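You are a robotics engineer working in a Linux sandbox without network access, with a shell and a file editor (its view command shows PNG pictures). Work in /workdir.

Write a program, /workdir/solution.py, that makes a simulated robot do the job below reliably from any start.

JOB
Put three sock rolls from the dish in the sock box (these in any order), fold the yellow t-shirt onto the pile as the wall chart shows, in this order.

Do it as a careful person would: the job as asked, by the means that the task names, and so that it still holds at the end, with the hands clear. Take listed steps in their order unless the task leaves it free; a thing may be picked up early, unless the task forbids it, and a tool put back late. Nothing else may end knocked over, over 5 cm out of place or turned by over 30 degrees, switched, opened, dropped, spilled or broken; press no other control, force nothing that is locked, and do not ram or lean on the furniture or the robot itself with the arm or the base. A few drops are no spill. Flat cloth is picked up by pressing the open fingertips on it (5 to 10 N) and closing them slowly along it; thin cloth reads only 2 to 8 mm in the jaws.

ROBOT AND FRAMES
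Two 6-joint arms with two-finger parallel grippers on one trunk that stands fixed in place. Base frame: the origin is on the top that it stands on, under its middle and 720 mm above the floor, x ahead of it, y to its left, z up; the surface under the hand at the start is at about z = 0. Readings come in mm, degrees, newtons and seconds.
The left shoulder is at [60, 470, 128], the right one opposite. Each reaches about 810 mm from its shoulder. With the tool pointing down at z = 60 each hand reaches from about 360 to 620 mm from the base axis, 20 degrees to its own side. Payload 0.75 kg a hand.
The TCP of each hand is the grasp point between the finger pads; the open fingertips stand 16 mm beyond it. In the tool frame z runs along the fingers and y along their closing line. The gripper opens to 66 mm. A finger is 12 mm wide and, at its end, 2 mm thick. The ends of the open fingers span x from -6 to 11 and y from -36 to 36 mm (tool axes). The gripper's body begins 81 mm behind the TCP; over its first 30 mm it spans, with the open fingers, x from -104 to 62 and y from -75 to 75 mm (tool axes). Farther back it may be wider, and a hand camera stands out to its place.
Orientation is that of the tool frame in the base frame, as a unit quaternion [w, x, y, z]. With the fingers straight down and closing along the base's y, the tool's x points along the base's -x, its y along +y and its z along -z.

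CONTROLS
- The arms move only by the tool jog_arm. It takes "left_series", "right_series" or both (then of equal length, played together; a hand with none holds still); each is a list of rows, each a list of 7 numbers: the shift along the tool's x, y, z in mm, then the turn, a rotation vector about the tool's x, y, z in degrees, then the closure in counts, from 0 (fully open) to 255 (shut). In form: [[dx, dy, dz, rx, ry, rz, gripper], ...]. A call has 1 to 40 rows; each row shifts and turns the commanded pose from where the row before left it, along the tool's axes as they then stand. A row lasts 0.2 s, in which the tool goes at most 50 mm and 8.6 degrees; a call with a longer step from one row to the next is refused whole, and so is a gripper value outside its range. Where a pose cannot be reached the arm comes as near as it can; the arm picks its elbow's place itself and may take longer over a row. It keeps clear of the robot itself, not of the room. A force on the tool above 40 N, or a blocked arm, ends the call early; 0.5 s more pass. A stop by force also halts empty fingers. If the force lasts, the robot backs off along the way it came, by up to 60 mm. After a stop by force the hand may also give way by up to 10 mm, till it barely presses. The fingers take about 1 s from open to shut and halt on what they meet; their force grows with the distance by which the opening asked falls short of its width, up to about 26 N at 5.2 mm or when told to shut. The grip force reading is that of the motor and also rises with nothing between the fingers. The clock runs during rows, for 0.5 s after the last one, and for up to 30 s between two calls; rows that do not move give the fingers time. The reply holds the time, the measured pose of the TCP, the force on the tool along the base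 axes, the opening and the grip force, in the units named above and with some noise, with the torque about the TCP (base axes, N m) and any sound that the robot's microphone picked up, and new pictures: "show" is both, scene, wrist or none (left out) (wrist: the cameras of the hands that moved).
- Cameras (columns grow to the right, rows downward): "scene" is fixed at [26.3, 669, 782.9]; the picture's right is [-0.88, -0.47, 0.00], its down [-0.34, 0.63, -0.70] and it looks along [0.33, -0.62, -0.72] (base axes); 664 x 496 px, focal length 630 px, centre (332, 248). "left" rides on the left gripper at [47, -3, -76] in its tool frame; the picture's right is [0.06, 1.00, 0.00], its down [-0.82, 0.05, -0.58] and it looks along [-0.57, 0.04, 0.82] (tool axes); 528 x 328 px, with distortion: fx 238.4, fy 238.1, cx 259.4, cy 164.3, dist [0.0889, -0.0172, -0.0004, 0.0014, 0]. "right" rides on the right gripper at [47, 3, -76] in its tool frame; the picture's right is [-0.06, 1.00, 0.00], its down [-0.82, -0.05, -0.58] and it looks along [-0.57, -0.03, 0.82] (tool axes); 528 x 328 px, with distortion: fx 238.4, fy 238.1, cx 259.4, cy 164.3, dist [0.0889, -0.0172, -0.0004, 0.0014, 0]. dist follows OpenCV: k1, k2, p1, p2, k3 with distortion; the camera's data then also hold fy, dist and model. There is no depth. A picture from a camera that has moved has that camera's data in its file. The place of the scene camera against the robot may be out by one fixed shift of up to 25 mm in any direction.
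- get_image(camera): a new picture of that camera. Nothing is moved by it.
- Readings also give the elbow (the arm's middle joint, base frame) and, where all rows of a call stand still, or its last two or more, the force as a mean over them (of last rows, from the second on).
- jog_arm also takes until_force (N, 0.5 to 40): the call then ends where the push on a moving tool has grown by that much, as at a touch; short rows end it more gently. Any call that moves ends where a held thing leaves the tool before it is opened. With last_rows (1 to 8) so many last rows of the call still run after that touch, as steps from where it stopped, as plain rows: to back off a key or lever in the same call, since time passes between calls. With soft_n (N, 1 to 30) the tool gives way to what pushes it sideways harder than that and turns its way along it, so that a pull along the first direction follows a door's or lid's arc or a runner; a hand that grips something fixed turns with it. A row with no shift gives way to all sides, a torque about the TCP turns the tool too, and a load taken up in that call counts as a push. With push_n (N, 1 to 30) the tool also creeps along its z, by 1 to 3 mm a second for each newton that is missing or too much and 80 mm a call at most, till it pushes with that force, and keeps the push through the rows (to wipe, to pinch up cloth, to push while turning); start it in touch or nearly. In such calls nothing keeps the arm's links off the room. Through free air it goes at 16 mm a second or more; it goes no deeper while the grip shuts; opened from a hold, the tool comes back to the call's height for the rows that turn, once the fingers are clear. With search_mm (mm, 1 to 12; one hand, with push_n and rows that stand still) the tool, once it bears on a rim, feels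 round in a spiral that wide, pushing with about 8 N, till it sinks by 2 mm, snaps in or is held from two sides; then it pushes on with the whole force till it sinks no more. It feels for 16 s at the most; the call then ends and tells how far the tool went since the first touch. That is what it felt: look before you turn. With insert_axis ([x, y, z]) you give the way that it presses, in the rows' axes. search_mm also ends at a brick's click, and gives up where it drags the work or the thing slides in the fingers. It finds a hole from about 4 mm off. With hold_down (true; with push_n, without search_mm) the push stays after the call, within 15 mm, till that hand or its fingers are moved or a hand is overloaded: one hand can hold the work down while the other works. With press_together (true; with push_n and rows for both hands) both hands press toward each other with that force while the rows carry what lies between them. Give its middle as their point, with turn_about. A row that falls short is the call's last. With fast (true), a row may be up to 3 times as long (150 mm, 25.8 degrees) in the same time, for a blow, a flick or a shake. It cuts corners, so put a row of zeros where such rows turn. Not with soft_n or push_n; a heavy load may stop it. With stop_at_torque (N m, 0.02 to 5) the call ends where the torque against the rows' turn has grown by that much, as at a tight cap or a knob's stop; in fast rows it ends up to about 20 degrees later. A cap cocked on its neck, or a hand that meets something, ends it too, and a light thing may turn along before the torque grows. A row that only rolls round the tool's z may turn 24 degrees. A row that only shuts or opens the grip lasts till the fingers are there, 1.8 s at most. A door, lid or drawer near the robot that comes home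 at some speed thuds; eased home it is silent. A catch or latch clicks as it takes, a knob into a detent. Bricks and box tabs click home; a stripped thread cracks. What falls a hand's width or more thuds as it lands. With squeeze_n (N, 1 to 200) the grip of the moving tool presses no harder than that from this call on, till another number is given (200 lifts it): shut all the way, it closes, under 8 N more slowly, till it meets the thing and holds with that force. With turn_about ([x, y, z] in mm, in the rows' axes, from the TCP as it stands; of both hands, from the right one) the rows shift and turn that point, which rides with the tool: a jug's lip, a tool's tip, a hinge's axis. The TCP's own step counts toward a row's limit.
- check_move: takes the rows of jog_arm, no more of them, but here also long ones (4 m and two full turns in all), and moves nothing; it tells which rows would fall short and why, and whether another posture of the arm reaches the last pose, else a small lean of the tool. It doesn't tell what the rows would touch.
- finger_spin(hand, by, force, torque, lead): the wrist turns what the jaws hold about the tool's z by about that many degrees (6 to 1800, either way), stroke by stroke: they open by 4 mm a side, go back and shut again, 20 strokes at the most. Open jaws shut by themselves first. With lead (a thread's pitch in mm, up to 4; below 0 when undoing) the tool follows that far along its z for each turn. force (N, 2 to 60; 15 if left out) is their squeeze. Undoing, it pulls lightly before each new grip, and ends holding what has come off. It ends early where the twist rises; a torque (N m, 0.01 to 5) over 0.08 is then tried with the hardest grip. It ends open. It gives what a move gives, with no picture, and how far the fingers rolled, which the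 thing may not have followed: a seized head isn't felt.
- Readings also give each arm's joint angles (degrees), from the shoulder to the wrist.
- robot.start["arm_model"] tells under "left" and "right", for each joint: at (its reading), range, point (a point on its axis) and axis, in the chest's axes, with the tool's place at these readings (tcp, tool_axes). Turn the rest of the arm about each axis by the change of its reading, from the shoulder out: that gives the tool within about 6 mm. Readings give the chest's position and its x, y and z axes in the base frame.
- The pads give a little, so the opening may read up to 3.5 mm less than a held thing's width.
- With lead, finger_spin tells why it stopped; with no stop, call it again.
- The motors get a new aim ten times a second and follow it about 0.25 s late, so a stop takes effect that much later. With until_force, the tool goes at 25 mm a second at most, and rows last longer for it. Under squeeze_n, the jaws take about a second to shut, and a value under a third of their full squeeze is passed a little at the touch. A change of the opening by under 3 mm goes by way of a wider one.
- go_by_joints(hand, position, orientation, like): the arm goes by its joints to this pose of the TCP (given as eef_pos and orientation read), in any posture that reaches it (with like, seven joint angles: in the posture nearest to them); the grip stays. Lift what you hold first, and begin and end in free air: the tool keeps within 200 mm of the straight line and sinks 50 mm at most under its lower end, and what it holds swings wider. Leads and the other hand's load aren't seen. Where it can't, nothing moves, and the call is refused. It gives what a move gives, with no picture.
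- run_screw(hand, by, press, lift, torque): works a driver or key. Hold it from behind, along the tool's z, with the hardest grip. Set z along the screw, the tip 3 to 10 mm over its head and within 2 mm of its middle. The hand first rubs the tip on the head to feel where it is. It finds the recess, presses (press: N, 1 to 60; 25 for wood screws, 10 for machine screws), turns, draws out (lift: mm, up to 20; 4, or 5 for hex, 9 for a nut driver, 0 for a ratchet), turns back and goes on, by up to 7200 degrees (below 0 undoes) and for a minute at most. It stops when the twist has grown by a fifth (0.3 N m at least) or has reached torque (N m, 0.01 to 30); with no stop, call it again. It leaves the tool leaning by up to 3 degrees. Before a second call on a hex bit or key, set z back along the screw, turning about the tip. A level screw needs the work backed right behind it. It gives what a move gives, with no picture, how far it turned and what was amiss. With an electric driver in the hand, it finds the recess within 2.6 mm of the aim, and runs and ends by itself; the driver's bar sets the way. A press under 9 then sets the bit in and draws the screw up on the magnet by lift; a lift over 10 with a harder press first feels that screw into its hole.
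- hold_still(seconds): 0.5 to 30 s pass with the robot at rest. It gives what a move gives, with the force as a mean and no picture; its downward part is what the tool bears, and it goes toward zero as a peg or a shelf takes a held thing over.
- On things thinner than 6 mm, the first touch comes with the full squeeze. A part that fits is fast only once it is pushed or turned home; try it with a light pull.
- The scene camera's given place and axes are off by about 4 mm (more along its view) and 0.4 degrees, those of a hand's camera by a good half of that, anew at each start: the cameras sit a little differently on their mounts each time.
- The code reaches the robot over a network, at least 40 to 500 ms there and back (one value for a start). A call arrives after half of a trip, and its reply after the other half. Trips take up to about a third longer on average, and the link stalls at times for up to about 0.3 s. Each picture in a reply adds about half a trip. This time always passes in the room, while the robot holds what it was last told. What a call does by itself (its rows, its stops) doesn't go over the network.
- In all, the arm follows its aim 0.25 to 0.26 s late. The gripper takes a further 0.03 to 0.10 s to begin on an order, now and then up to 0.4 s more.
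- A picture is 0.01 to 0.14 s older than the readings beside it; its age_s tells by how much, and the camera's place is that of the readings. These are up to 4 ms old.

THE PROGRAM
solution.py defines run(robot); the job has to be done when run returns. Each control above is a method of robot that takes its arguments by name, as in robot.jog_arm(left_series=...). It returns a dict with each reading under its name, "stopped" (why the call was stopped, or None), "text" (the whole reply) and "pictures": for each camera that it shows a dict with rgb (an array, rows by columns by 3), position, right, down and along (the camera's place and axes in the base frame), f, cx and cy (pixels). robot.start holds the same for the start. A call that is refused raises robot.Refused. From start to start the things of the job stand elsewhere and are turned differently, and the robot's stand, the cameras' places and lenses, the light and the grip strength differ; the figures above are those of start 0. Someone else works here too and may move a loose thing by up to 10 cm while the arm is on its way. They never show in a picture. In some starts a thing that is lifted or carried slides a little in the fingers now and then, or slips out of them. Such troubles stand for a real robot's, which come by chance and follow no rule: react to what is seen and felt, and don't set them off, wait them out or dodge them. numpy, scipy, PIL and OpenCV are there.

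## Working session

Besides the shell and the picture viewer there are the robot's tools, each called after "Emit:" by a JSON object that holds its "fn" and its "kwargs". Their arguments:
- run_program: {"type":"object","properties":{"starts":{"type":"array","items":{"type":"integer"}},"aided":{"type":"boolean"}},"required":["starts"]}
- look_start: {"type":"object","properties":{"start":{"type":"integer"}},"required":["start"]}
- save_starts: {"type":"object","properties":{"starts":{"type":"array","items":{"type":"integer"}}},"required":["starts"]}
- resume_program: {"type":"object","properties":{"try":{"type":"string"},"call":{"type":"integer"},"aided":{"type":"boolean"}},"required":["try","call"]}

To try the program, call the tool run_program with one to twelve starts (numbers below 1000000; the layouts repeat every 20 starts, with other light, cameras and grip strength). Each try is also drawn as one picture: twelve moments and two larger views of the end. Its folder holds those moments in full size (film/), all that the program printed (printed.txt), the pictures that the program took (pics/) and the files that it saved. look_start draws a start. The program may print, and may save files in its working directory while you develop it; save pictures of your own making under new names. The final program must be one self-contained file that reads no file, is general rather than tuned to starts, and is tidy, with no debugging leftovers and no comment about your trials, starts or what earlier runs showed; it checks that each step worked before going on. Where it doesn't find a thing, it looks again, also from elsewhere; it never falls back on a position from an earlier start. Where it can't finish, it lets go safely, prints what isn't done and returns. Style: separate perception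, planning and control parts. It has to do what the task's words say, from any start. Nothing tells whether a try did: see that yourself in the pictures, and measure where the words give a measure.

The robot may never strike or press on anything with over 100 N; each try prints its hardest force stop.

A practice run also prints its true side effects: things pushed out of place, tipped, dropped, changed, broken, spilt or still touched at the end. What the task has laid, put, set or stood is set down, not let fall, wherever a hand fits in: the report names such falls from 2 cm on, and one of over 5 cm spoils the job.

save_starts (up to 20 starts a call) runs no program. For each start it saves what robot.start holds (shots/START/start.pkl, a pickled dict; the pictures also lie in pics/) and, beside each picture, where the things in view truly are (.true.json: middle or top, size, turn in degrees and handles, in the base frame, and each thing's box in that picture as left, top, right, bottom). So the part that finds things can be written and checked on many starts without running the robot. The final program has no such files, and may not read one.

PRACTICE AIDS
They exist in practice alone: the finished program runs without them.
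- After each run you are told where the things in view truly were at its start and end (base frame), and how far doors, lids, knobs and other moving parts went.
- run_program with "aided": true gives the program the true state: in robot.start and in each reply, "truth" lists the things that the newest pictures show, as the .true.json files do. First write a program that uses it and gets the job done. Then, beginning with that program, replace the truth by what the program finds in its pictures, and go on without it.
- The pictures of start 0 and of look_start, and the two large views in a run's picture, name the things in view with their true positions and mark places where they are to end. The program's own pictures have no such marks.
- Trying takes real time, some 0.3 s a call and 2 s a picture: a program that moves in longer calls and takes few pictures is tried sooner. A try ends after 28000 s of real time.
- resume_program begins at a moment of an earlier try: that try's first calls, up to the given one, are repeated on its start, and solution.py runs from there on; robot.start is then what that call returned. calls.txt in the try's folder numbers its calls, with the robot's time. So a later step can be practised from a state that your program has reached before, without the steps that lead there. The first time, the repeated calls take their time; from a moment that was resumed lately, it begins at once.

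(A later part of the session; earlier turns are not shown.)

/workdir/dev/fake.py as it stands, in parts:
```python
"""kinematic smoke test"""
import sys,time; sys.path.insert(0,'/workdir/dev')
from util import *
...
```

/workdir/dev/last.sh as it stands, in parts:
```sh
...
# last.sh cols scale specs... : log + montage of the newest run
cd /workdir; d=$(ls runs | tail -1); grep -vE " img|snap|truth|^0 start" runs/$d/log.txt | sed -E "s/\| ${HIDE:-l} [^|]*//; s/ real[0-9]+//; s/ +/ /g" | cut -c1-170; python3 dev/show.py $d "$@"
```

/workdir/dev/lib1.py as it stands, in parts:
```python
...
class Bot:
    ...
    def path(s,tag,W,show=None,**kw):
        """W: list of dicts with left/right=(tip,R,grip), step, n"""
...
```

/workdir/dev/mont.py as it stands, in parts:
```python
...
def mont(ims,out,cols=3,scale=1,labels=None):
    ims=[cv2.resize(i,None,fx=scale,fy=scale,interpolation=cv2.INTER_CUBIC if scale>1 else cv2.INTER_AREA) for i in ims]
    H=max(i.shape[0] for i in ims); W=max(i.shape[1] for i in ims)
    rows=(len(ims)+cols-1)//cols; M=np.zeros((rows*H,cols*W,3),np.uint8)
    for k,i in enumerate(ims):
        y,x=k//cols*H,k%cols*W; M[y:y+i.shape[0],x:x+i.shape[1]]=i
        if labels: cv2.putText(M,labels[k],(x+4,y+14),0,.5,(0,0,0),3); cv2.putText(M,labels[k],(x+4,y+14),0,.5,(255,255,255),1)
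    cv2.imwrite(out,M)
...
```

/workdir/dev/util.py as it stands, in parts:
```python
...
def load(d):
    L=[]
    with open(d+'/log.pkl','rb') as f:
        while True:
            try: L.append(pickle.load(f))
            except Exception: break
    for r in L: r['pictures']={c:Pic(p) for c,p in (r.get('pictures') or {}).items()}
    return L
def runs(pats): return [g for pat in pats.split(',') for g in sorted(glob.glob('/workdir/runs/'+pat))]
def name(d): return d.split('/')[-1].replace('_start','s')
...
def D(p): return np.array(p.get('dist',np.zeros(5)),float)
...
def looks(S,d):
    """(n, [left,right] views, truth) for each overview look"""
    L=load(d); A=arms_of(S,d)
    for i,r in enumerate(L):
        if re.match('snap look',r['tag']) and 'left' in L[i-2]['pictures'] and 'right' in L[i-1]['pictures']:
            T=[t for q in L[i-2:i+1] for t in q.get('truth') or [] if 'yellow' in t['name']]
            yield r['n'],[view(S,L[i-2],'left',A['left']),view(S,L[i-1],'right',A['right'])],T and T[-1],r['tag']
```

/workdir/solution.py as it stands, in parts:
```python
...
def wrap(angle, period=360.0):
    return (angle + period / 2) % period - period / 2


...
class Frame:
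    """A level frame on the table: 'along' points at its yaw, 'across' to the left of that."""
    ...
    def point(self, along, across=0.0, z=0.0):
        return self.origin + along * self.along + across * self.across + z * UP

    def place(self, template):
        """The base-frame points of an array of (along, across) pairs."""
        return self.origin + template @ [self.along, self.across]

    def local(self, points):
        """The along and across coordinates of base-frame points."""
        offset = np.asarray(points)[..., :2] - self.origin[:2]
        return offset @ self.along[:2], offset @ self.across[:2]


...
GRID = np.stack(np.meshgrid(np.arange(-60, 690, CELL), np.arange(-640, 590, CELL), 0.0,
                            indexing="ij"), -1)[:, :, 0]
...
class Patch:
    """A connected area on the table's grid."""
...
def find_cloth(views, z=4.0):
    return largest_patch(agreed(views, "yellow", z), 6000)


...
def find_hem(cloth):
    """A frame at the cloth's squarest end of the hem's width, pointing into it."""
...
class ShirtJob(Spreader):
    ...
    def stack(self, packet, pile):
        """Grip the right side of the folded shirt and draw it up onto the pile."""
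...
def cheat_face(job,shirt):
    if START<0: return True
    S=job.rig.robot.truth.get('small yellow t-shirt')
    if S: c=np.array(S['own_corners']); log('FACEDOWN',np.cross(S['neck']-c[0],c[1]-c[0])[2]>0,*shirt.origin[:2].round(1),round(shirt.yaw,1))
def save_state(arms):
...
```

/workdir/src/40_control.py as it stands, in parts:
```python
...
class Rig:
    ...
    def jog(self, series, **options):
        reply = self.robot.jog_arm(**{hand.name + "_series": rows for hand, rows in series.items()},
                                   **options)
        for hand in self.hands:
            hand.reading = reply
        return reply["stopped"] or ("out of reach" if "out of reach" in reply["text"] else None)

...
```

```bash
cd /workdir && python3 - <<'E'
import sys; sys.path.insert(0,'dev')
from util import *
for s in (100,101,103,104,105,106,96,99):
    L=load(f'runs/019_start{s}')
    for r in L:
        if r.get('stopped') and 'force' in r['stopped']: print(s,r['n'],r['tag'],r['left_joint angles'],r['right_joint angles'],r['left_eef_pos'],r['right_eef_pos'],r['text'][:260].replace('\n',' | '))
for s in (102,99):
    L=load(f'runs/019_start{s}')
    for r in L:
        if 'out of reach' in r.get('text','') and 'img' not in r['tag'] and 'snap' not in r['tag']: print(s,r['n'],r['text'][:400].replace('\n',' | '));break
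E
```

```text
100 152 take.pinch [78.0, 22.3, 0.0, 106.8, -11.4, 22.4, -1.7] [71.2, -1.5, 0.0, 139.4, -7.0, 18.4, -12.9] [178.4, -14.0, 20.1] [174.6, -157.0, 24.1] time_s: 293.8 | left_eef_pos: [178.4, -14.0, 20.1] | left_orientation: [0.23, 0.679, 0.689, -0.105] | left_wrist_force: [-1.3, 1.6, 0.4] | left_ft_torque: [-0.2, -0.03, -0.05] | left_width: 44.3 | left_gripper_force: 0.2 | left_joint angles: [78.0, 22.3, 0.0, 106.8, -11.4, 
101 186 take.pinch [75.8, 18.4, 0.0, 112.6, 5.3, 22.7, -17.2] [69.6, 4.3, 0.0, 133.2, 11.7, 19.5, -34.4] [167.3, 15.9, 18.3] [174.3, -124.6, 18.8] time_s: 332.8 | left_eef_pos: [167.3, 15.9, 18.3] | left_orientation: [0.185, 0.679, 0.698, -0.135] | left_wrist_force: [-0.3, 3.4, 4.3] | left_mean force: [-0.77, 13.1, 23.95] | left_ft_torque: [-0.14, -0.03, -0.01] | left_width: 43.8 | left_gripper_force: 0.3 | left_joint a
103 147 take.pinch [77.8, 16.6, 0.0, 115.7, -14.5, 20.1, 2.5] [75.9, 3.9, 0.0, 133.3, -15.8, 20.2, 0.4] [173.3, 25.3, 21.1] [166.3, -122.6, 21.0] time_s: 304.6 | left_eef_pos: [173.3, 25.3, 21.1] | left_orientation: [0.226, 0.672, 0.698, -0.099] | left_wrist_force: [0.5, 2.6, 0.1] | left_ft_torque: [-0.26, -0.01, -0.01] | left_width: 43.7 | left_gripper_force: 0.1 | left_joint angles: [77.8, 16.6, 0.0, 115.7, -14.5, 
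104 166 take.pinch [76.1, 20.7, 0.0, 109.1, -7.6, 21.1, -1.5] [78.9, 1.2, 0.0, 136.9, -29.4, 20.7, 16.6] [187.4, -3.1, 21.9] [160.7, -138.2, 23.3] time_s: 308.4 | left_eef_pos: [187.4, -3.1, 21.9] | left_orientation: [0.224, 0.646, 0.719, -0.121] | left_wrist_force: [-0.6, 0.2, 0.4] | left_ft_torque: [-0.21, 0.07, -0.01] | left_width: 43.9 | left_gripper_force: 0.1 | left_joint angles: [76.1, 20.7, 0.0, 109.1, -7.6, 2
105 465 take.pinch [80.4, 17.6, 0.0, 114.4, -14.8, 18.4, -0.8] [77.3, 6.7, 0.0, 129.6, -19.2, 22.1, 8.7] [154.3, 8.6, 23.4] [166.9, -106.8, 19.2] time_s: 960.1 | left_eef_pos: [154.3, 8.6, 23.4] | left_orientation: [0.241, 0.705, 0.658, -0.108] | left_wrist_force: [-0.7, 0.3, -1.1] | left_ft_torque: [-0.2, -0.01, -0.03] | left_width: 44.3 | left_gripper_force: 0.0 | left_joint angles: [80.4, 17.6, 0.0, 114.4, -14.8, 
106 149 take.pinch [79.6, 18.3, 0.0, 113.2, -16.1, 20.4, 10.4] [76.2, 3.0, 0.0, 134.2, -16.5, 20.4, -0.3] [163.7, 9.8, 21.6] [164.5, -127.7, 21.7] time_s: 259.4 | left_eef_pos: [163.7, 9.8, 21.6] | left_orientation: [0.226, 0.64, 0.725, -0.115] | left_wrist_force: [-0.8, 2.0, -1.5] | left_ft_torque: [-0.12, 0.0, -0.03] | left_width: 43.5 | left_gripper_force: 0.0 | left_joint angles: [79.6, 18.3, 0.0, 113.2, -16.1, 20
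96 618 take.pinch [76.1, 20.5, 0.0, 109.6, -2.8, 20.8, -9.0] [76.4, -0.3, 0.0, 139.0, -24.8, 18.5, 20.7] [180.7, -2.5, 21.0] [165.6, -148.2, 22.7] time_s: 1432.1 | left_eef_pos: [180.7, -2.5, 21.0] | left_orientation: [0.218, 0.668, 0.7, -0.128] | left_wrist_force: [-0.8, 3.3, 3.3] | left_mean force: [-3.43, 20.48, 31.58] | left_ft_torque: [-0.19, 0.12, -0.03] | left_width: 43.7 | left_gripper_force: 0.3 | left_joint an
99 370 take.pinch [74.6, 16.0, 0.0, 116.3, 4.4, 18.2, -30.6] [76.8, 6.9, 0.0, 129.7, -25.9, 20.3, 22.5] [177.6, 24.7, 24.2] [177.3, -102.8, 21.3] time_s: 709.4 | left_eef_pos: [177.6, 24.7, 24.2] | left_orientation: [0.229, 0.747, 0.613, -0.115] | left_wrist_force: [0.0, 1.5, -0.3] | left_ft_torque: [-0.19, -0.04, 0.03] | left_width: 44.2 | left_gripper_force: 0.1 | left_joint angles: [74.6, 16.0, 0.0, 116.3, 4.4, 18
102 127 time_s: 241.5 | left_eef_pos: [128.5, -17.9, 55.2] | left_orientation: [0.349, 0.635, 0.683, -0.098] | left_wrist_force: [0.0, 0.5, 1.0] | left_ft_torque: [-0.09, 0.13, -0.16] | left_width: 2.4 | left_gripper_force: 32.4 | left_joint angles: [90.3, 17.0, 0.0, 113.4, -61.9, 23.7, 56.9] | left_elbow: [59.1, 324.9, 397.0] | left hand out of reach, approached as far as the arm can: row 6 (row 6: the arm would meet the 
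99 127 time_s: 208.4 | left_eef_pos: [107.0, 3.0, 51.8] | left_orientation: [0.351, 0.634, 0.674, -0.146] | left_wrist_force: [0.4, -1.4, 2.8] | left_ft_torque: [-0.02, 0.2, -0.13] | left_width: 2.9 | left_gripper_force: 33.0 | left_joint angles: [91.8, 13.4, 0.0, 121.7, -79.6, 18.3, 77.5] | left_elbow: [55.9, 342.8, 405.9] | left hand out of reach, approached as far as the arm can: row 6 (row 6: the arm would meet the ro
```

```bash
cd /workdir && python3 dev/show.py '019_start96' 7 0.55 'top:snap look:0:21' && grep -aE "^(hem|body|TROUBLE|NECK|FACEDOWN|P )|lay_by_[a-z]*\.take|lay_alone" runs/019_start96/log.txt | head -60 | sed -E 's/ +/ /g' | cut -c1-100
```

```text
21
P 0 roll=65 fd=18 sa=300 dip=10 rise=0.8 fa=22 4
hem None 26996.0
36 lay_by_tips.take img 
37 lay_by_tips.take img 
40 lay_by_tips.take r1 t60.7 real133 | l [221 20 12] e[ 2 3 -2] F[ 0 1 -5] w4.6 | r [ 345 -150 10] e
hem (np.float64(2.2), array([274.1, -18.9, 0. ]), -4) 101300.0
body [273.9 -18.8 0. ] -4.5 37.0 0.25
56 lay_by_edge.take img 
57 lay_by_edge.take img 
60 lay_by_edge.take r1 t105.9 real426 | l [309 112 14] e[ 1 -1 0] F[ 0 0 -5] w3.6 | r [ 285 -157 13]
hem (np.float64(2.0), array([123.1, -54.8, 0. ]), 0) 133528.0
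body [122.8 -55.2 0. ] -0.3 2.1 0.0
NECK (np.float32(3.6887755), np.int64(8))
FACEDOWN False 122.8 -55.2 -0.3
71 lay_by_edge.take img 
72 lay_by_edge.take img 
76 lay_by_edge.take r1 t149.2 real585 | l [483 85 15] e[0 2 1] F[ 0 0 -3] w2.7 | r [ 478 -214 14] e[
hem None 120636.0
85 lay_by_tips.take img 
86 lay_by_tips.take img 
89 lay_by_tips.take r1 t184.8 real726 | l [190 130 13] e[ 3 1 -1] F[ 1 0 -6] w6.1 | r [474 59 16] e[
TROUBLE the hold has slipped
93 lay_alone.make_room_for r6 t194.6 real799 | l [333 121 489] e[0 0 0] F[-3 3 -5] w5.0 | r [ 329 -2
94 recover.lay_alone r26 t200.7 real848 | l [321 106 25] e[ 1 -4 5] F[ 4 -6 -2] w4.8 | r [ 328 -296 
95 lay_alone.let_go r6 t202.8 real866 | l [321 108 93] e[ 1 -2 3] F[-1 1 -4] w22.3 | r [ 327 -296 26
hem None 42156.0
102 lay_by_tips.take img 
103 lay_by_tips.take img 
106 lay_by_tips.take r1 t227.4 real934 | l [309 101 15] e[ 0 -2 1] F[-1 0 -5] w4.8 | r [ 459 -169 15
hem None 113716.0
117 lay_by_tips.take img 
118 lay_by_tips.take img 
123 lay_by_tips.take r2 t269.2 real1155 | l [ 206 -119 17] e[ 4 -1 3] F[ 2 0 -4] w4.0 | r [ 475 -309
hem None 118588.0
133 lay_by_tips.take img 
134 lay_by_tips.take img 
138 lay_by_tips.take r1 t308.2 real1323 | l [380 110 18] e[ 1 -1 4] F[ 0 1 -4] w3.4 | r [202 -67 12]
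hem (np.float64(4.9), array([ 426. , -175.9, 0. ]), 100) 97476.0
149 lay_by_tips.take img 
150 lay_by_tips.take img 
156 lay_by_tips.take r2 t349.9 real1513 | l [552 -4 21] e[ 0 -1 7] F[-1 2 -4] w4.8 | r [ 296 -194 14
hem None 93920.0
168 lay_by_tips.take img 
169 lay_by_tips.take img 
172 lay_by_tips.take r1 t388.5 real1687 | l [316 133 15] e[ 0 -3 1] F[ 0 0 -5] w3.1 | r [ 330 -145 1
hem (np.float64(4.4), array([ 441.3, -260.8, 0. ]), 103) 129408.0
183 lay_by_tips.take img 
184 lay_by_tips.take img 
190 lay_by_tips.take r2 t430.6 real1860 | l [513 -45 19] e[ 0 -3 5] F[ 1 -2 -3] w2.1 | r [ 317 -278 
hem None 103528.0
202 lay_by_tips.take img 
203 lay_by_tips.take img 
208 lay_by_tips.take r2 t473.7 real2021 | l [ 266 -139 19] e[2 1 5] F[ 0 0 -5] w4.4 | r [ 568 -234 1
TROUBLE the hold has slipped
212 lay_alone.make_room_for r7 t483.4 real2081 | l [401 137 494] e[0 0 0] F[-2 2 -5] w4.4 | r [ 329 
213 recover.lay_alone r27 t489.8 real2119 | l [325 105 21] e[ 5 -5 1] F[ 4 -6 -2] w4.4 | r [ 329 -30
214 lay_alone.let_go r6 t491.9 real2132 | l [322 109 92] e[ 2 -1 2] F[ 0 0 -5] w22.5 | r [ 328 -300 
hem None 51236.0
221 lay_by_tips.take img 
222 lay_by_tips.take img 
```

View /workdir/tmp/m.png

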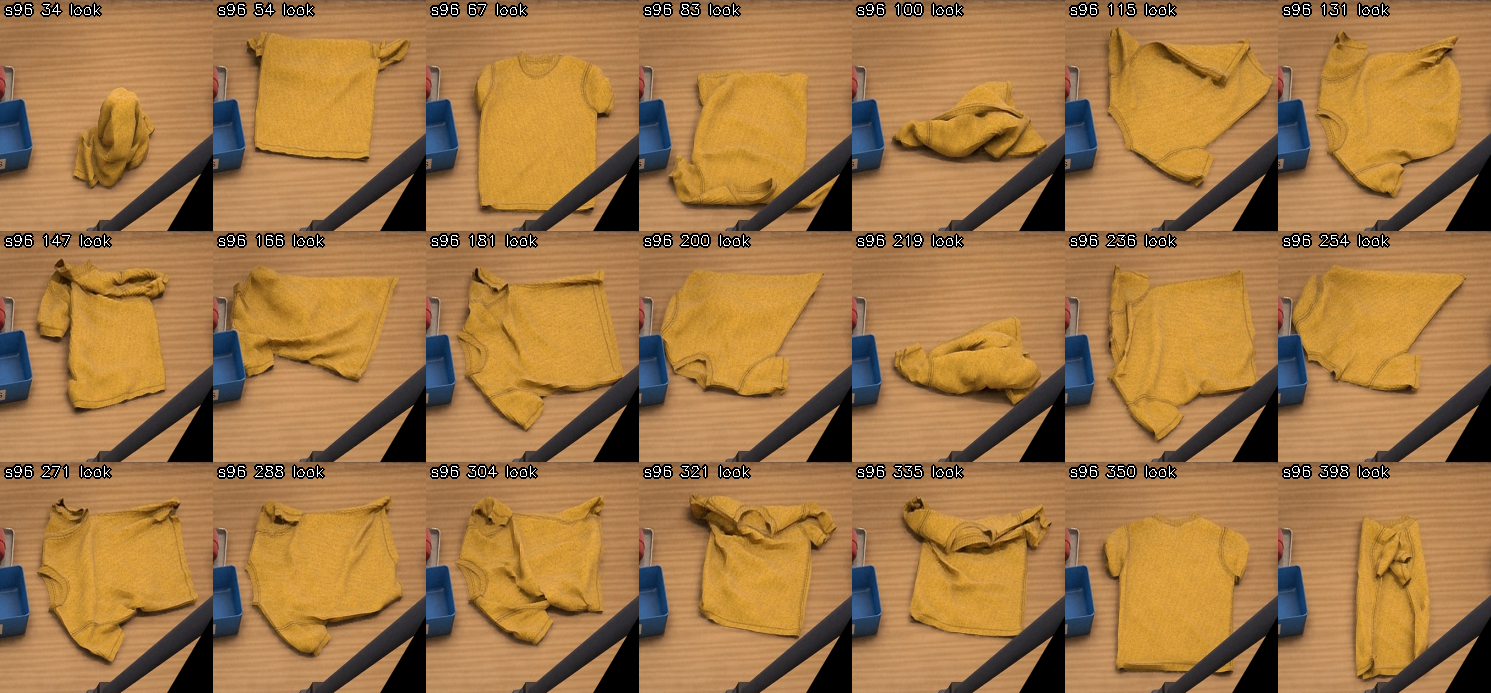

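```bash
cd /workdir && python3 dev/show.py '019_start100,019_start101' 10 0.42 'top:snap look:0:30'
```

```text
60
```

View /workdir/tmp/m.png

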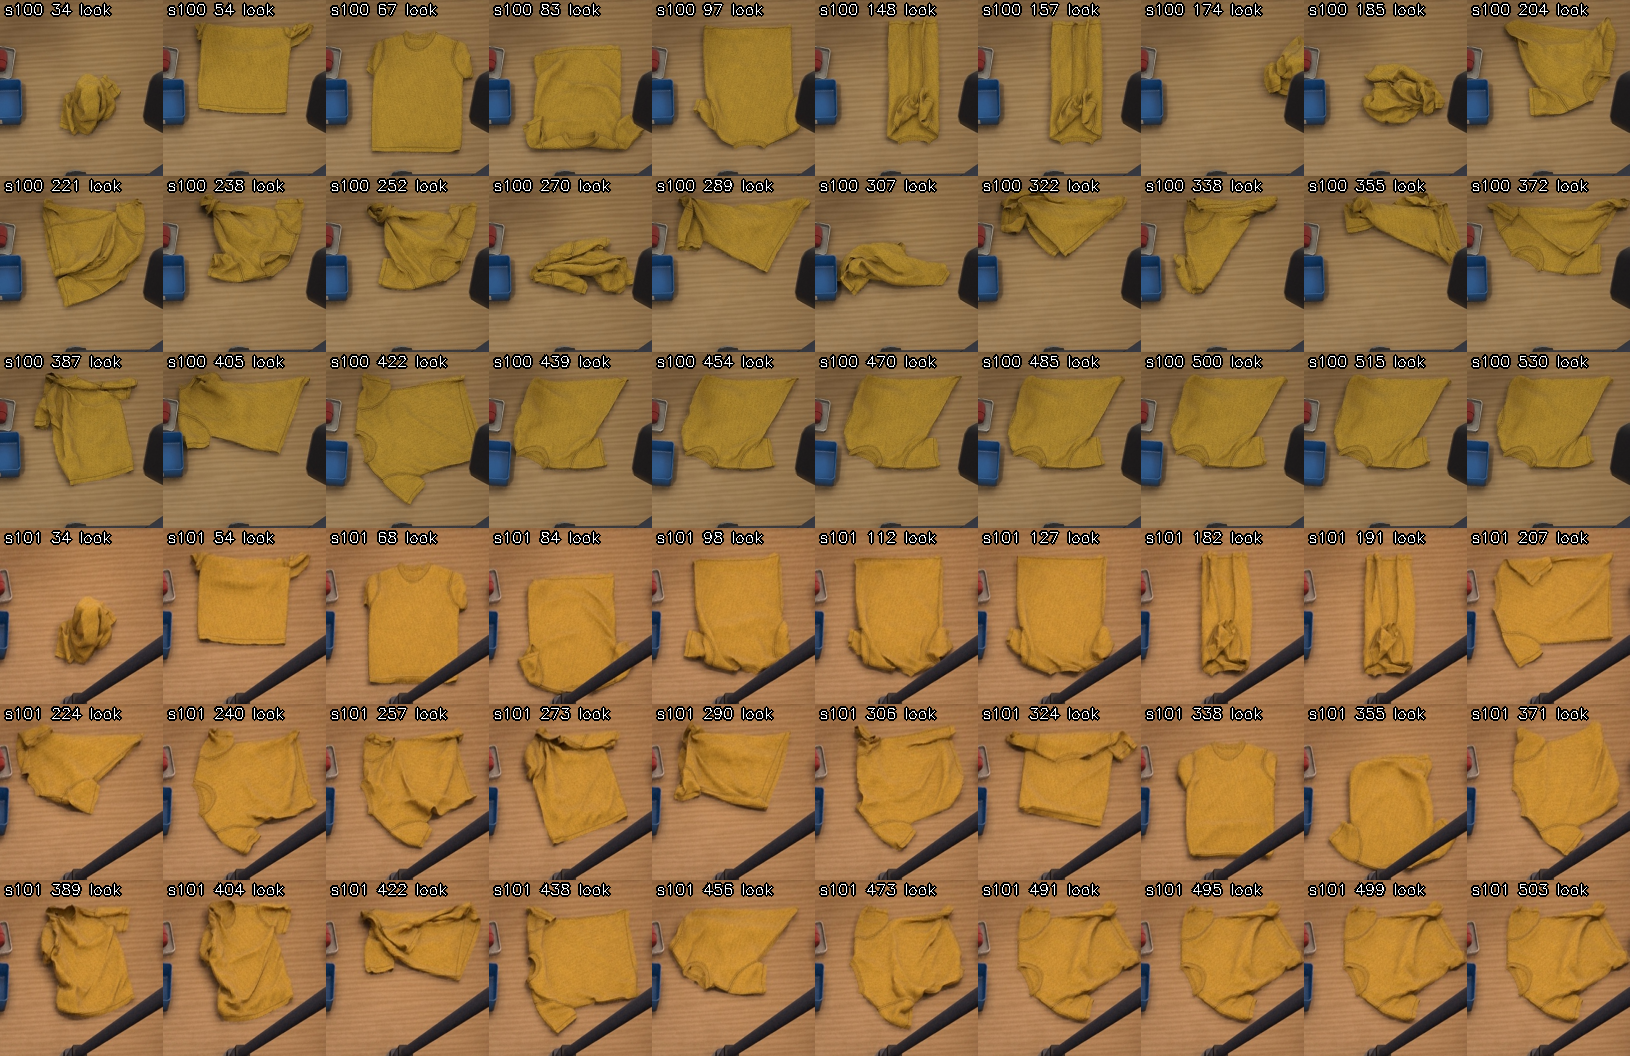

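```bash
cd /workdir && python3 dev/show.py '019_start97,019_start98,019_start103,019_start104,019_start106' 10 0.42 'top:snap look:2:12'
```

```text
50
```

View /workdir/tmp/m.png

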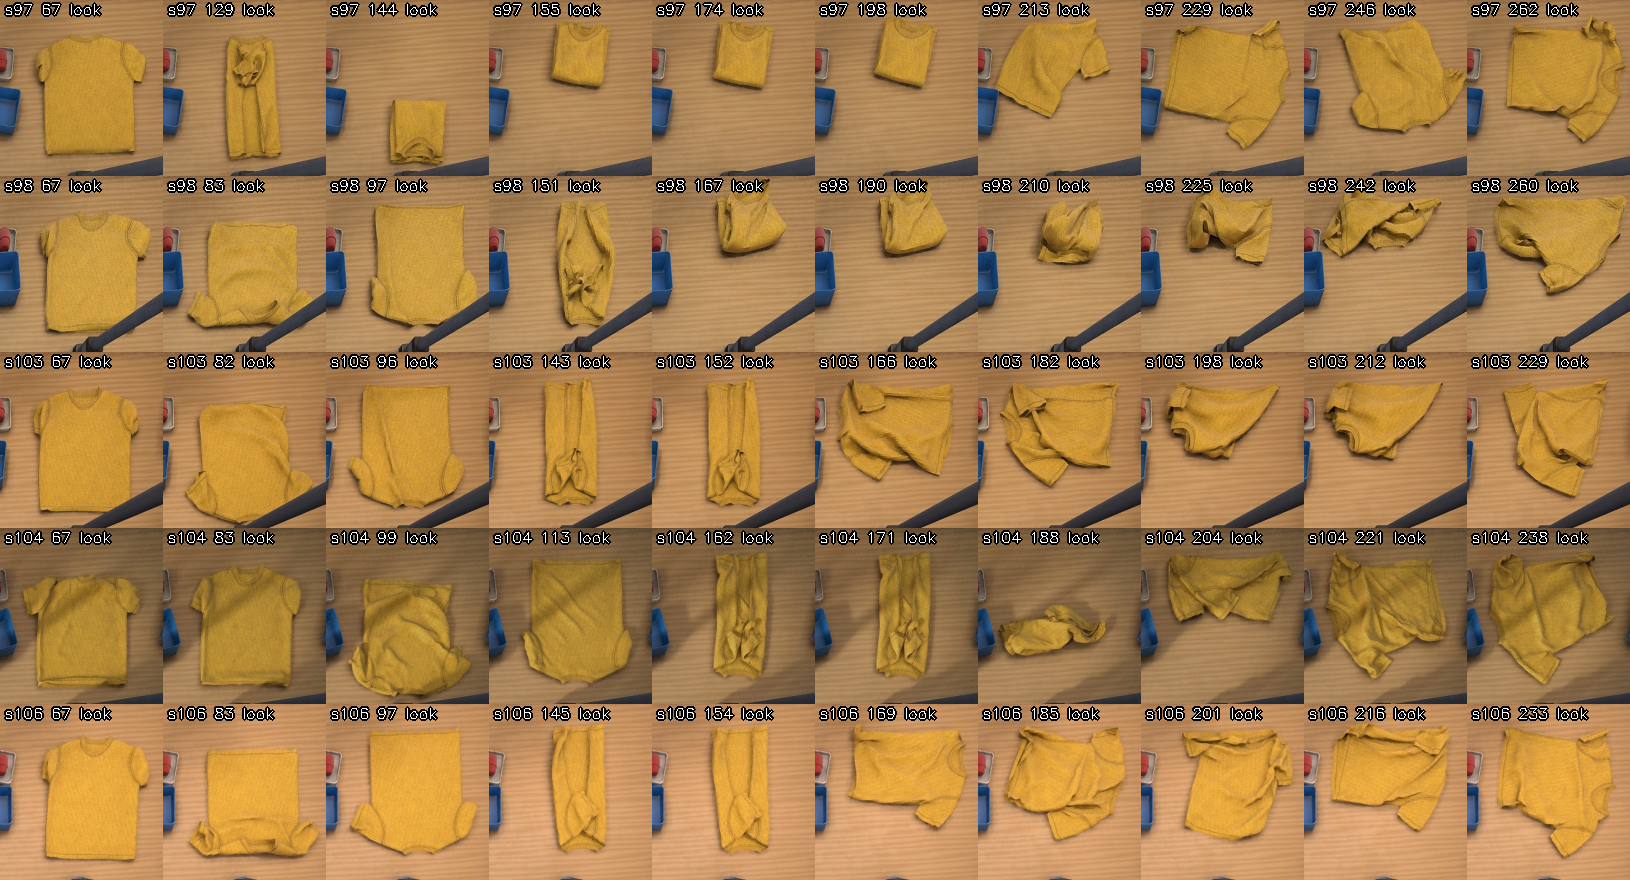

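```bash
cd /workdir && cat dev/util.py dev/mont.py; grep -a -B3 "hold has slipped" runs/019_start*/log.txt | grep -av "^--" | sed -E 's/runs.019_start//; s/.log.txt//; s/ real[0-9]+//; s/ +/ /g; s/e\[[^]]*\]//g' | cut -c1-190 | grep -av TROUBLE | grep -av "take"
```

```text
import pickle,numpy as np,cv2,glob,re,json,sys
sys.path.insert(0,'/workdir')
from scipy.spatial.transform import Rotation as Rot
np.set_printoptions(precision=1,suppress=True,linewidth=220)
class Pic(dict):
    def __getitem__(s,k):
        v=dict.__getitem__(s,k)
        return cv2.imdecode(v,1) if k=='rgb' and v.ndim<3 else v
def load(d):
    L=[]
    with open(d+'/log.pkl','rb') as f:
        while True:
            try: L.append(pickle.load(f))
            except Exception: break
    for r in L: r['pictures']={c:Pic(p) for c,p in (r.get('pictures') or {}).items()}
    return L
def runs(pats): return [g for pat in pats.split(',') for g in sorted(glob.glob('/workdir/runs/'+pat))]
def name(d): return d.split('/')[-1].replace('_start','s')
def truth0(d):
    s=int(d.split('start')[-1])%20; T={}
    for f in glob.glob(f'/workdir/shots/{s}/pics/*.true.json'):
        for t in json.load(open(f))['things']: T[(t['name'],str(t.get('centre')))]=t
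    return list(T.values())
def q2R(q): return Rot.from_quat([q[1],q[2],q[3],q[0]]).as_matrix()
def camR(p): return np.array([p['right'],p['down'],p['along']]).T
def D(p): return np.array(p.get('dist',np.zeros(5)),float)
def project(p,P):
    c=(np.asarray(P,float)-p['position'])@camR(p); z=np.maximum(c[...,2],1e-3); x=c[...,0]/z; y=c[...,1]/z
    k1,k2,p1,p2,k3=D(p); r2=np.minimum(x*x+y*y,3); g=1+k1*r2+k2*r2*r2
    xd=x*g+2*p1*x*y+p2*(r2+2*x*x); yd=y*g+p1*(r2+2*y*y)+2*p2*x*y
    uv=np.stack([xd*p['f']+p['cx'],yd*p.get('fy',p['f'])+p['cy']],-1); uv[(c[...,2]<1)|(r2>=3)]=-1e4
    return uv
def top(p,x0=-50,x1=750,y0=-650,y1=650,res=2,z=0):
    X,Y=np.meshgrid(np.arange(x1,x0,-res),np.arange(y1,y0,-res),indexing='ij')
    uv=project(p,np.stack([X,Y,X*0+z],-1)).astype(np.float32)
    return cv2.remap(p['rgb'][...,::-1],uv[...,0],uv[...,1],cv2.INTER_CUBIC)
def view(S,r,h,arm=None):
    hand=S.Hand(h,1 if h=='left' else -1,r)
    if arm is None: arm=hand.arm; arm.offsets=r.get('offsets',{}).get(h,np.zeros(6))
    return S.View(r['pictures'][h],arm,hand.joints,hand.width)
def fixed(r,h):
    """picture with calibrated camera place"""
    from kin import fk,ik
    p=Pic(r['pictures'][h])
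    if h=='scene' or 'offsets' not in r: return p
    q=ik(h,np.array(r[h+'_eef_pos']),q2R(r[h+'_orientation'])); P0,R0=fk(h,q); P1,R1=fk(h,q+r['offsets'][h]); M=R1@R0.T
    p['position']=P1+M@(p['position']-P0)
    for k in('right','down','along'): p[k]=M@p[k]
    return p
def arms_of(S,d):
    st=pickle.load(open(d+'/state.pkl','rb')); A={}
    for h,s,v in zip(('left','right'),(1,-1),st['arms']):
        a=A[h]=S.Arm(s); a.offsets,a.camera_error,a.table_tint=v[:6],v[6:12],v[12:]
    return A
def looks(S,d):
    """(n, [left,right] views, truth) for each overview look"""
    L=load(d); A=arms_of(S,d)
    for i,r in enumerate(L):
        if re.match('snap look',r['tag']) and 'left' in L[i-2]['pictures'] and 'right' in L[i-1]['pictures']:
            T=[t for q in L[i-2:i+1] for t in q.get('truth') or [] if 'yellow' in t['name']]
            yield r['n'],[view(S,L[i-2],'left',A['left']),view(S,L[i-1],'right',A['right'])],T and T[-1],r['tag']
import sys,cv2,numpy as np,os
def mont(ims,out,cols=3,scale=1,labels=None):
    ims=[cv2.resize(i,None,fx=scale,fy=scale,interpolation=cv2.INTER_CUBIC if scale>1 else cv2.INTER_AREA) for i in ims]
    H=max(i.shape[0] for i in ims); W=max(i.shape[1] for i in ims)
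    rows=(len(ims)+cols-1)//cols; M=np.zeros((rows*H,cols*W,3),np.uint8)
    for k,i in enumerate(ims):
        y,x=k//cols*H,k%cols*W; M[y:y+i.shape[0],x:x+i.shape[1]]=i
        if labels: cv2.putText(M,labels[k],(x+4,y+14),0,.5,(0,0,0),3); cv2.putText(M,labels[k],(x+4,y+14),0,.5,(255,255,255),1)
    cv2.imwrite(out,M)
if __name__=='__main__':
    cols,scale=int(sys.argv[1]),float(sys.argv[2]); fs=sys.argv[3:]
    mont([cv2.imread(f) for f in fs],'/workdir/tmp/m.png',cols,scale,[f.replace('runs/','').replace('pics/','').replace('.png','').replace('start','s') for f in fs])
100-165 lay_by_tips.hang_and_lay r17 t325.5 | l [373 141 491]  F[-6 -2 -9] w2.7 | r [ 375 -259 493]  F[-6 5 -8] w3.2
100-166 hang_and_lay.stretch r3 t327.3 | l [376 157 491]  F[ 7 -7 7] w2.7 | r [ 376 -275 493]  F[3 4 3] w1.3
100-260 lay_by_tips.hang_and_lay r15 t550.6 | l [396 75 490]  F[-6 2 -5] w2.1 | r [ 401 -198 488]  F[-7 0 -8] w3.4
100-261 hang_and_lay.stretch r3 t551.9 | l [396 88 493]  F[-6 0 -8] w2.1 | r [ 400 -212 491]  F[7 6 7] w3.0
100-262 hang_and_lay.stretch r3 t553.5 stopped in row 3 (right hand): the held thing left the tool; the comma | l [399 106 491]  F[ 8 -8 8] w2.1 | r [ 402 -231 491]  F[8 5 7] w0.0
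100-298 lay_by_tips.hang_and_lay r15 t633.2 | l [393 75 491]  F[-8 2 -9] w4.4 | r [ 398 -189 490]  F[-6 0 -8] w3.2
100-299 hang_and_lay.stretch r3 t634.9 stopped in row 3 (left hand): the held thing left the tool; the comman | l [396 92 493]  F[ 8 -9 8] w0.0 | r [ 401 -205 488]  F[7 6 6] w3.2
104-179 lay_by_tips.hang_and_lay r17 t338.2 | l [381 126 490]  F[-8 -1 -9] w3.1 | r [ 378 -256 489]  F[-6 5 -8] w3.4
104-180 hang_and_lay.stretch r3 t339.6 stopped in row 3 (left hand): the held thing left the tool; the comman | l [383 144 491]  F[ 7 -8 7] w0.0 | r [ 381 -275 489]  F[-3 4 -5] w3.3
105-193 hang_and_lay.stretch r3 t352.8 | l [299 113 480]  F[ 5 -7 6] w4.0 | r [ 295 -233 482]  F[4 4 4] w3.2
105-194 hang_and_lay.stretch r3 t354.1 | l [299 126 481]  F[ 5 -10 6] w4.0 | r [ 295 -247 483]  F[5 6 5] w3.2
105-195 lay_by_tips.hang_and_lay r23 t355.5 stopped in row 3 (left hand): the held thing left the tool; the comman | l [268 128 477]  F[-4 3 -6] w0.0 | r [ 263 -247 475]  F[-4 -1 -6] w3.2
105-262 hang_and_lay.stretch r3 t507.1 | l [358 92 486]  F[ 7 -7 8] w5.4 | r [ 357 -212 492]  F[6 3 6] w3.6
105-263 hang_and_lay.stretch r3 t508.4 | l [357 105 487]  F[ 7 -7 7] w5.4 | r [ 356 -226 492]  F[6 4 5] w4.0
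105-264 hang_and_lay.stretch r3 t510.0 stopped in row 3 (left hand): the held thing left the tool; the comman | l [357 121 488]  F[ 7 -7 7] w0.0 | r [ 356 -243 491]  F[5 3 5] w3.6
107-278 lay_by_tips.hang_and_lay r17 t525.8 | l [401 81 482]  F[ -7 2 -10] w2.4 | r [ 398 -203 479]  F[-6 1 -7] w3.5
107-279 hang_and_lay.stretch r3 t527.1 | l [398 94 487]  F[ -8 0 -10] w2.2 | r [ 398 -215 479]  F[7 6 7] w3.5
107-280 hang_and_lay.stretch r3 t528.3 stopped in row 3 (left hand): the held thing left the tool; the comman | l [401 111 485]  F[ 8 -7 8] w0.0 | r [ 401 -233 480]  F[8 4 6] w3.5
107-398 hang_and_lay.stretch r3 t775.8 | l [386 73 491]  F[ 8 -9 8] w4.2 | r [ 383 -213 487]  F[7 5 7] w4.6
107-399 hang_and_lay.stretch r3 t777.2 | l [381 86 493]  F[-2 -7 -5] w4.2 | r [ 383 -224 491]  F[7 9 6] w4.6
107-400 lay_by_tips.hang_and_lay r25 t778.4 stopped in row 3 (left hand): the held thing left the tool; the comman | l [361 91 492]  F[-6 4 -9] w0.0 | r [ 360 -228 486]  F[-5 -1 -8] w4.6
96-90 lay_by_tips.hang_and_lay r17 t189.1 | l [332 93 490]  F[-6 2 -8] w6.1 | r [ 328 -202 487]  F[-4 1 -7] w4.2
96-91 hang_and_lay.stretch r3 t190.6 | l [333 105 489]  F[ 6 -8 7] w6.1 | r [ 329 -218 488]  F[5 5 6] w4.0
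96-92 hang_and_lay.stretch r3 t192.5 stopped in row 3 (right hand): the held thing left the tool; the comma | l [333 121 489]  F[ 6 -8 6] w5.0 | r [ 331 -234 488]  F[5 5 6] w0.0
96-209 lay_by_tips.hang_and_lay r16 t477.8 | l [398 107 494]  F[-8 2 -9] w4.4 | r [ 397 -212 489]  F[-7 1 -8] w4.8
96-210 hang_and_lay.stretch r3 t479.5 | l [400 118 491]  F[ 3 -7 2] w4.4 | r [ 397 -225 489]  F[8 6 7] w4.8
96-211 hang_and_lay.stretch r3 t481.1 stopped in row 3 (right hand): the held thing left the tool; the comma | l [402 137 494]  F[ 8 -8 9] w4.4 | r [ 398 -243 490]  F[8 5 7] w0.0
98-559 hang_and_lay.stretch r3 t1076.4 | l [391 91 494]  F[ 8 -6 7] w3.4 | r [ 399 -193 492]  F[7 4 7] w3.6
98-560 hang_and_lay.stretch r3 t1077.6 | l [389 105 494]  F[ 0 -4 -4] w3.4 | r [ 397 -205 492]  F[7 6 7] w3.6
98-561 hang_and_lay.stretch r3 t1078.9 stopped in row 3 (right hand): the held thing left the tool; the comma | l [391 122 492]  F[ 8 -7 7] w3.4 | r [ 398 -224 492]  F[7 5 7] w0.0
99-468 lay_by_tips.hang_and_lay r15 t921.0 | l [344 92 494]  F[-5 3 -5] w3.8 | r [ 346 -205 490]  F[-7 0 -8] w3.8
99-469 hang_and_lay.stretch r3 t922.2 | l [345 103 492]  F[ 7 -9 8] w3.8 | r [ 345 -219 488]  F[6 5 6] w3.8
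99-470 hang_and_lay.stretch r3 t923.6 stopped in row 3 (right hand): the held thing left the tool; the comma | l [347 121 492]  F[ 6 -7 7] w3.8 | r [ 347 -236 488]  F[7 3 7] w0.0
99-505 lay_by_tips.hang_and_lay r16 t999.9 | l [402 100 488]  F[ -8 4 -10] w2.6 | r [ 397 -205 493]  F[ -7 -1 -10] w4.5
99-506 hang_and_lay.stretch r3 t1001.1 | l [401 113 489]  F[ -9 2 -11] w2.6 | r [ 399 -218 492]  F[8 6 7] w4.5
99-507 hang_and_lay.stretch r3 t1002.3 stopped in row 3 (right hand): the held thing left the tool; the comma | l [404 130 486]  F[ 9 -6 8] w2.6 | r [ 398 -235 493]  F[8 2 8] w0.0
```

```bash
cd /workdir && cat > dev/mkset.py <<'E'
import sys; sys.path.insert(0,'/workdir/dev')
from util import *
import solution as S, os
S.log=lambda *a:0
out=pickle.load(open('/workdir/tmp/lies.pkl','rb')) if os.path.exists('/workdir/tmp/lies.pkl') else {}
for d in runs(sys.argv[1]):
    try:
        for n,V,T,tag in looks(S,d):
            c=S.find_cloth(V)
            if c and T: out[(name(d),n)]=(np.packbits(c.mask),np.array(T['own_corners']+[T['neck']]),T)
    except Exception as e: print(d,repr(e))
pickle.dump(out,open('/workdir/tmp/lies.pkl','wb')); print(len(out))
E
time python3 dev/mkset.py '017*,018*,019*'; python3 - <<'E'
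import pickle; D=pickle.load(open('/workdir/tmp/lies.pkl','rb')); print(D[('019s97',67)][2])
E
```

```text
472
{'name': 'small yellow t-shirt', 'centre': [348.0, -57.0, 5.0], 'corners': [[490.0, 118.0, 6.0], [126.0, 94.0, 2.0], [132.0, -217.0, 3.0], [498.0, -227.0, 9.0]], 'top_z': 39.0, 'own_corners': [[132.0, -217.0, 3.0], [126.0, 94.0, 2.0], [417.0, 108.0, 8.0], [433.0, -230.0, 1.0]], 'lies_open': 0.91, 'neck': [544.0, -45.0, 2.0]}
real	0m44.985s
user	0m36.698s
sys	0m7.921s
```

```bash
cd /workdir && cat > dev/fit.py <<'E'
import sys; sys.path.insert(0,'/workdir/dev')
from util import *; from mont import mont
import solution as S
from solution import *
S.log=lambda *a:0
D=pickle.load(open('/workdir/tmp/lies.pkl','rb'))
def patch(k): return Patch(np.unpackbits(D[k][0])[:GRID[...,0].size].reshape(GRID.shape[:2])>0)
SHIRT=[(0,0),(0,156),(245,156),(245,182),(325,232),(392,133),(428,55),(415,0)]
half=np.array(SHIRT,np.float32); poly=np.r_[half,half[::-1]*[1,-1]].astype(np.float32)
A=np.arange(-400,800,4.); B=np.arange(-600,600,4.)
SD=np.array([[cv2.pointPolygonTest(poly,(a,b),True) for b in B] for a in A])
def lie(cloth,sig=8,pen=1.5):
    T=np.exp(-SD**2/2/sig**2)-pen*np.clip((-SD-8)/30,0,1)
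    pts=cloth.outline[::6]; best=(-9,None); sh=np.stack(np.meshgrid(np.arange(110,350,8),np.arange(-96,97,8)),-1).reshape(-1,2)
    for yaw in range(0,360,6):
        F=Frame(cloth.centre,yaw); a,c=F.local(pts)
        sc=T[np.clip((a+sh[:,:1]+402)/4,0,299).astype(int),np.clip((c+sh[:,1:]+602)/4,0,299).astype(int)].mean(1)
        if sc.max()>best[0]: best=(sc.max(),Frame(F.point(*-sh[sc.argmax()]),yaw))
    return best
def px(p): return (int((250-p[1])/4),int((680-p[0])/4))
def draw(k,c,F=None,marks=()):
    im=np.zeros((160,160,3),np.uint8); cv2.fillPoly(im,[np.array([px(p) for p in c.outline])],(60,150,170))
    if F: cv2.polylines(im,[np.array([px(p) for p in F.place(poly)])],True,(255,255,255))
    for p,col in zip(D[k][1],[(0,0,255)]*2+[(255,80,0)]*2+[(0,255,0)]): cv2.circle(im,px(p),3,col,-1)
    for p in marks: cv2.circle(im,px(p),7,(255,0,255),2)
    return im
if __name__=='__main__':
    ims=[];lab=[]
    for k in D:
        c=patch(k)
        if k[0]<'019' or c.area<55000: continue
        h=find_hem(c)
        if h and abs(wrap(h.yaw,180))<40: continue
        sc,F=lie(c); ims.append(draw(k,c,F)); lab.append(f'{k[0][4:]} {k[1]} {sc:.2f}')
    print(len(ims)); mont(ims[:80],'tmp/m.png',10,1,lab); mont(ims[80:170],'tmp/m2.png',10,1,lab[80:])
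E
time python3 dev/fit.py
```

```text
183
real	0m19.799s
user	0m19.722s
sys	0m0.107s
```

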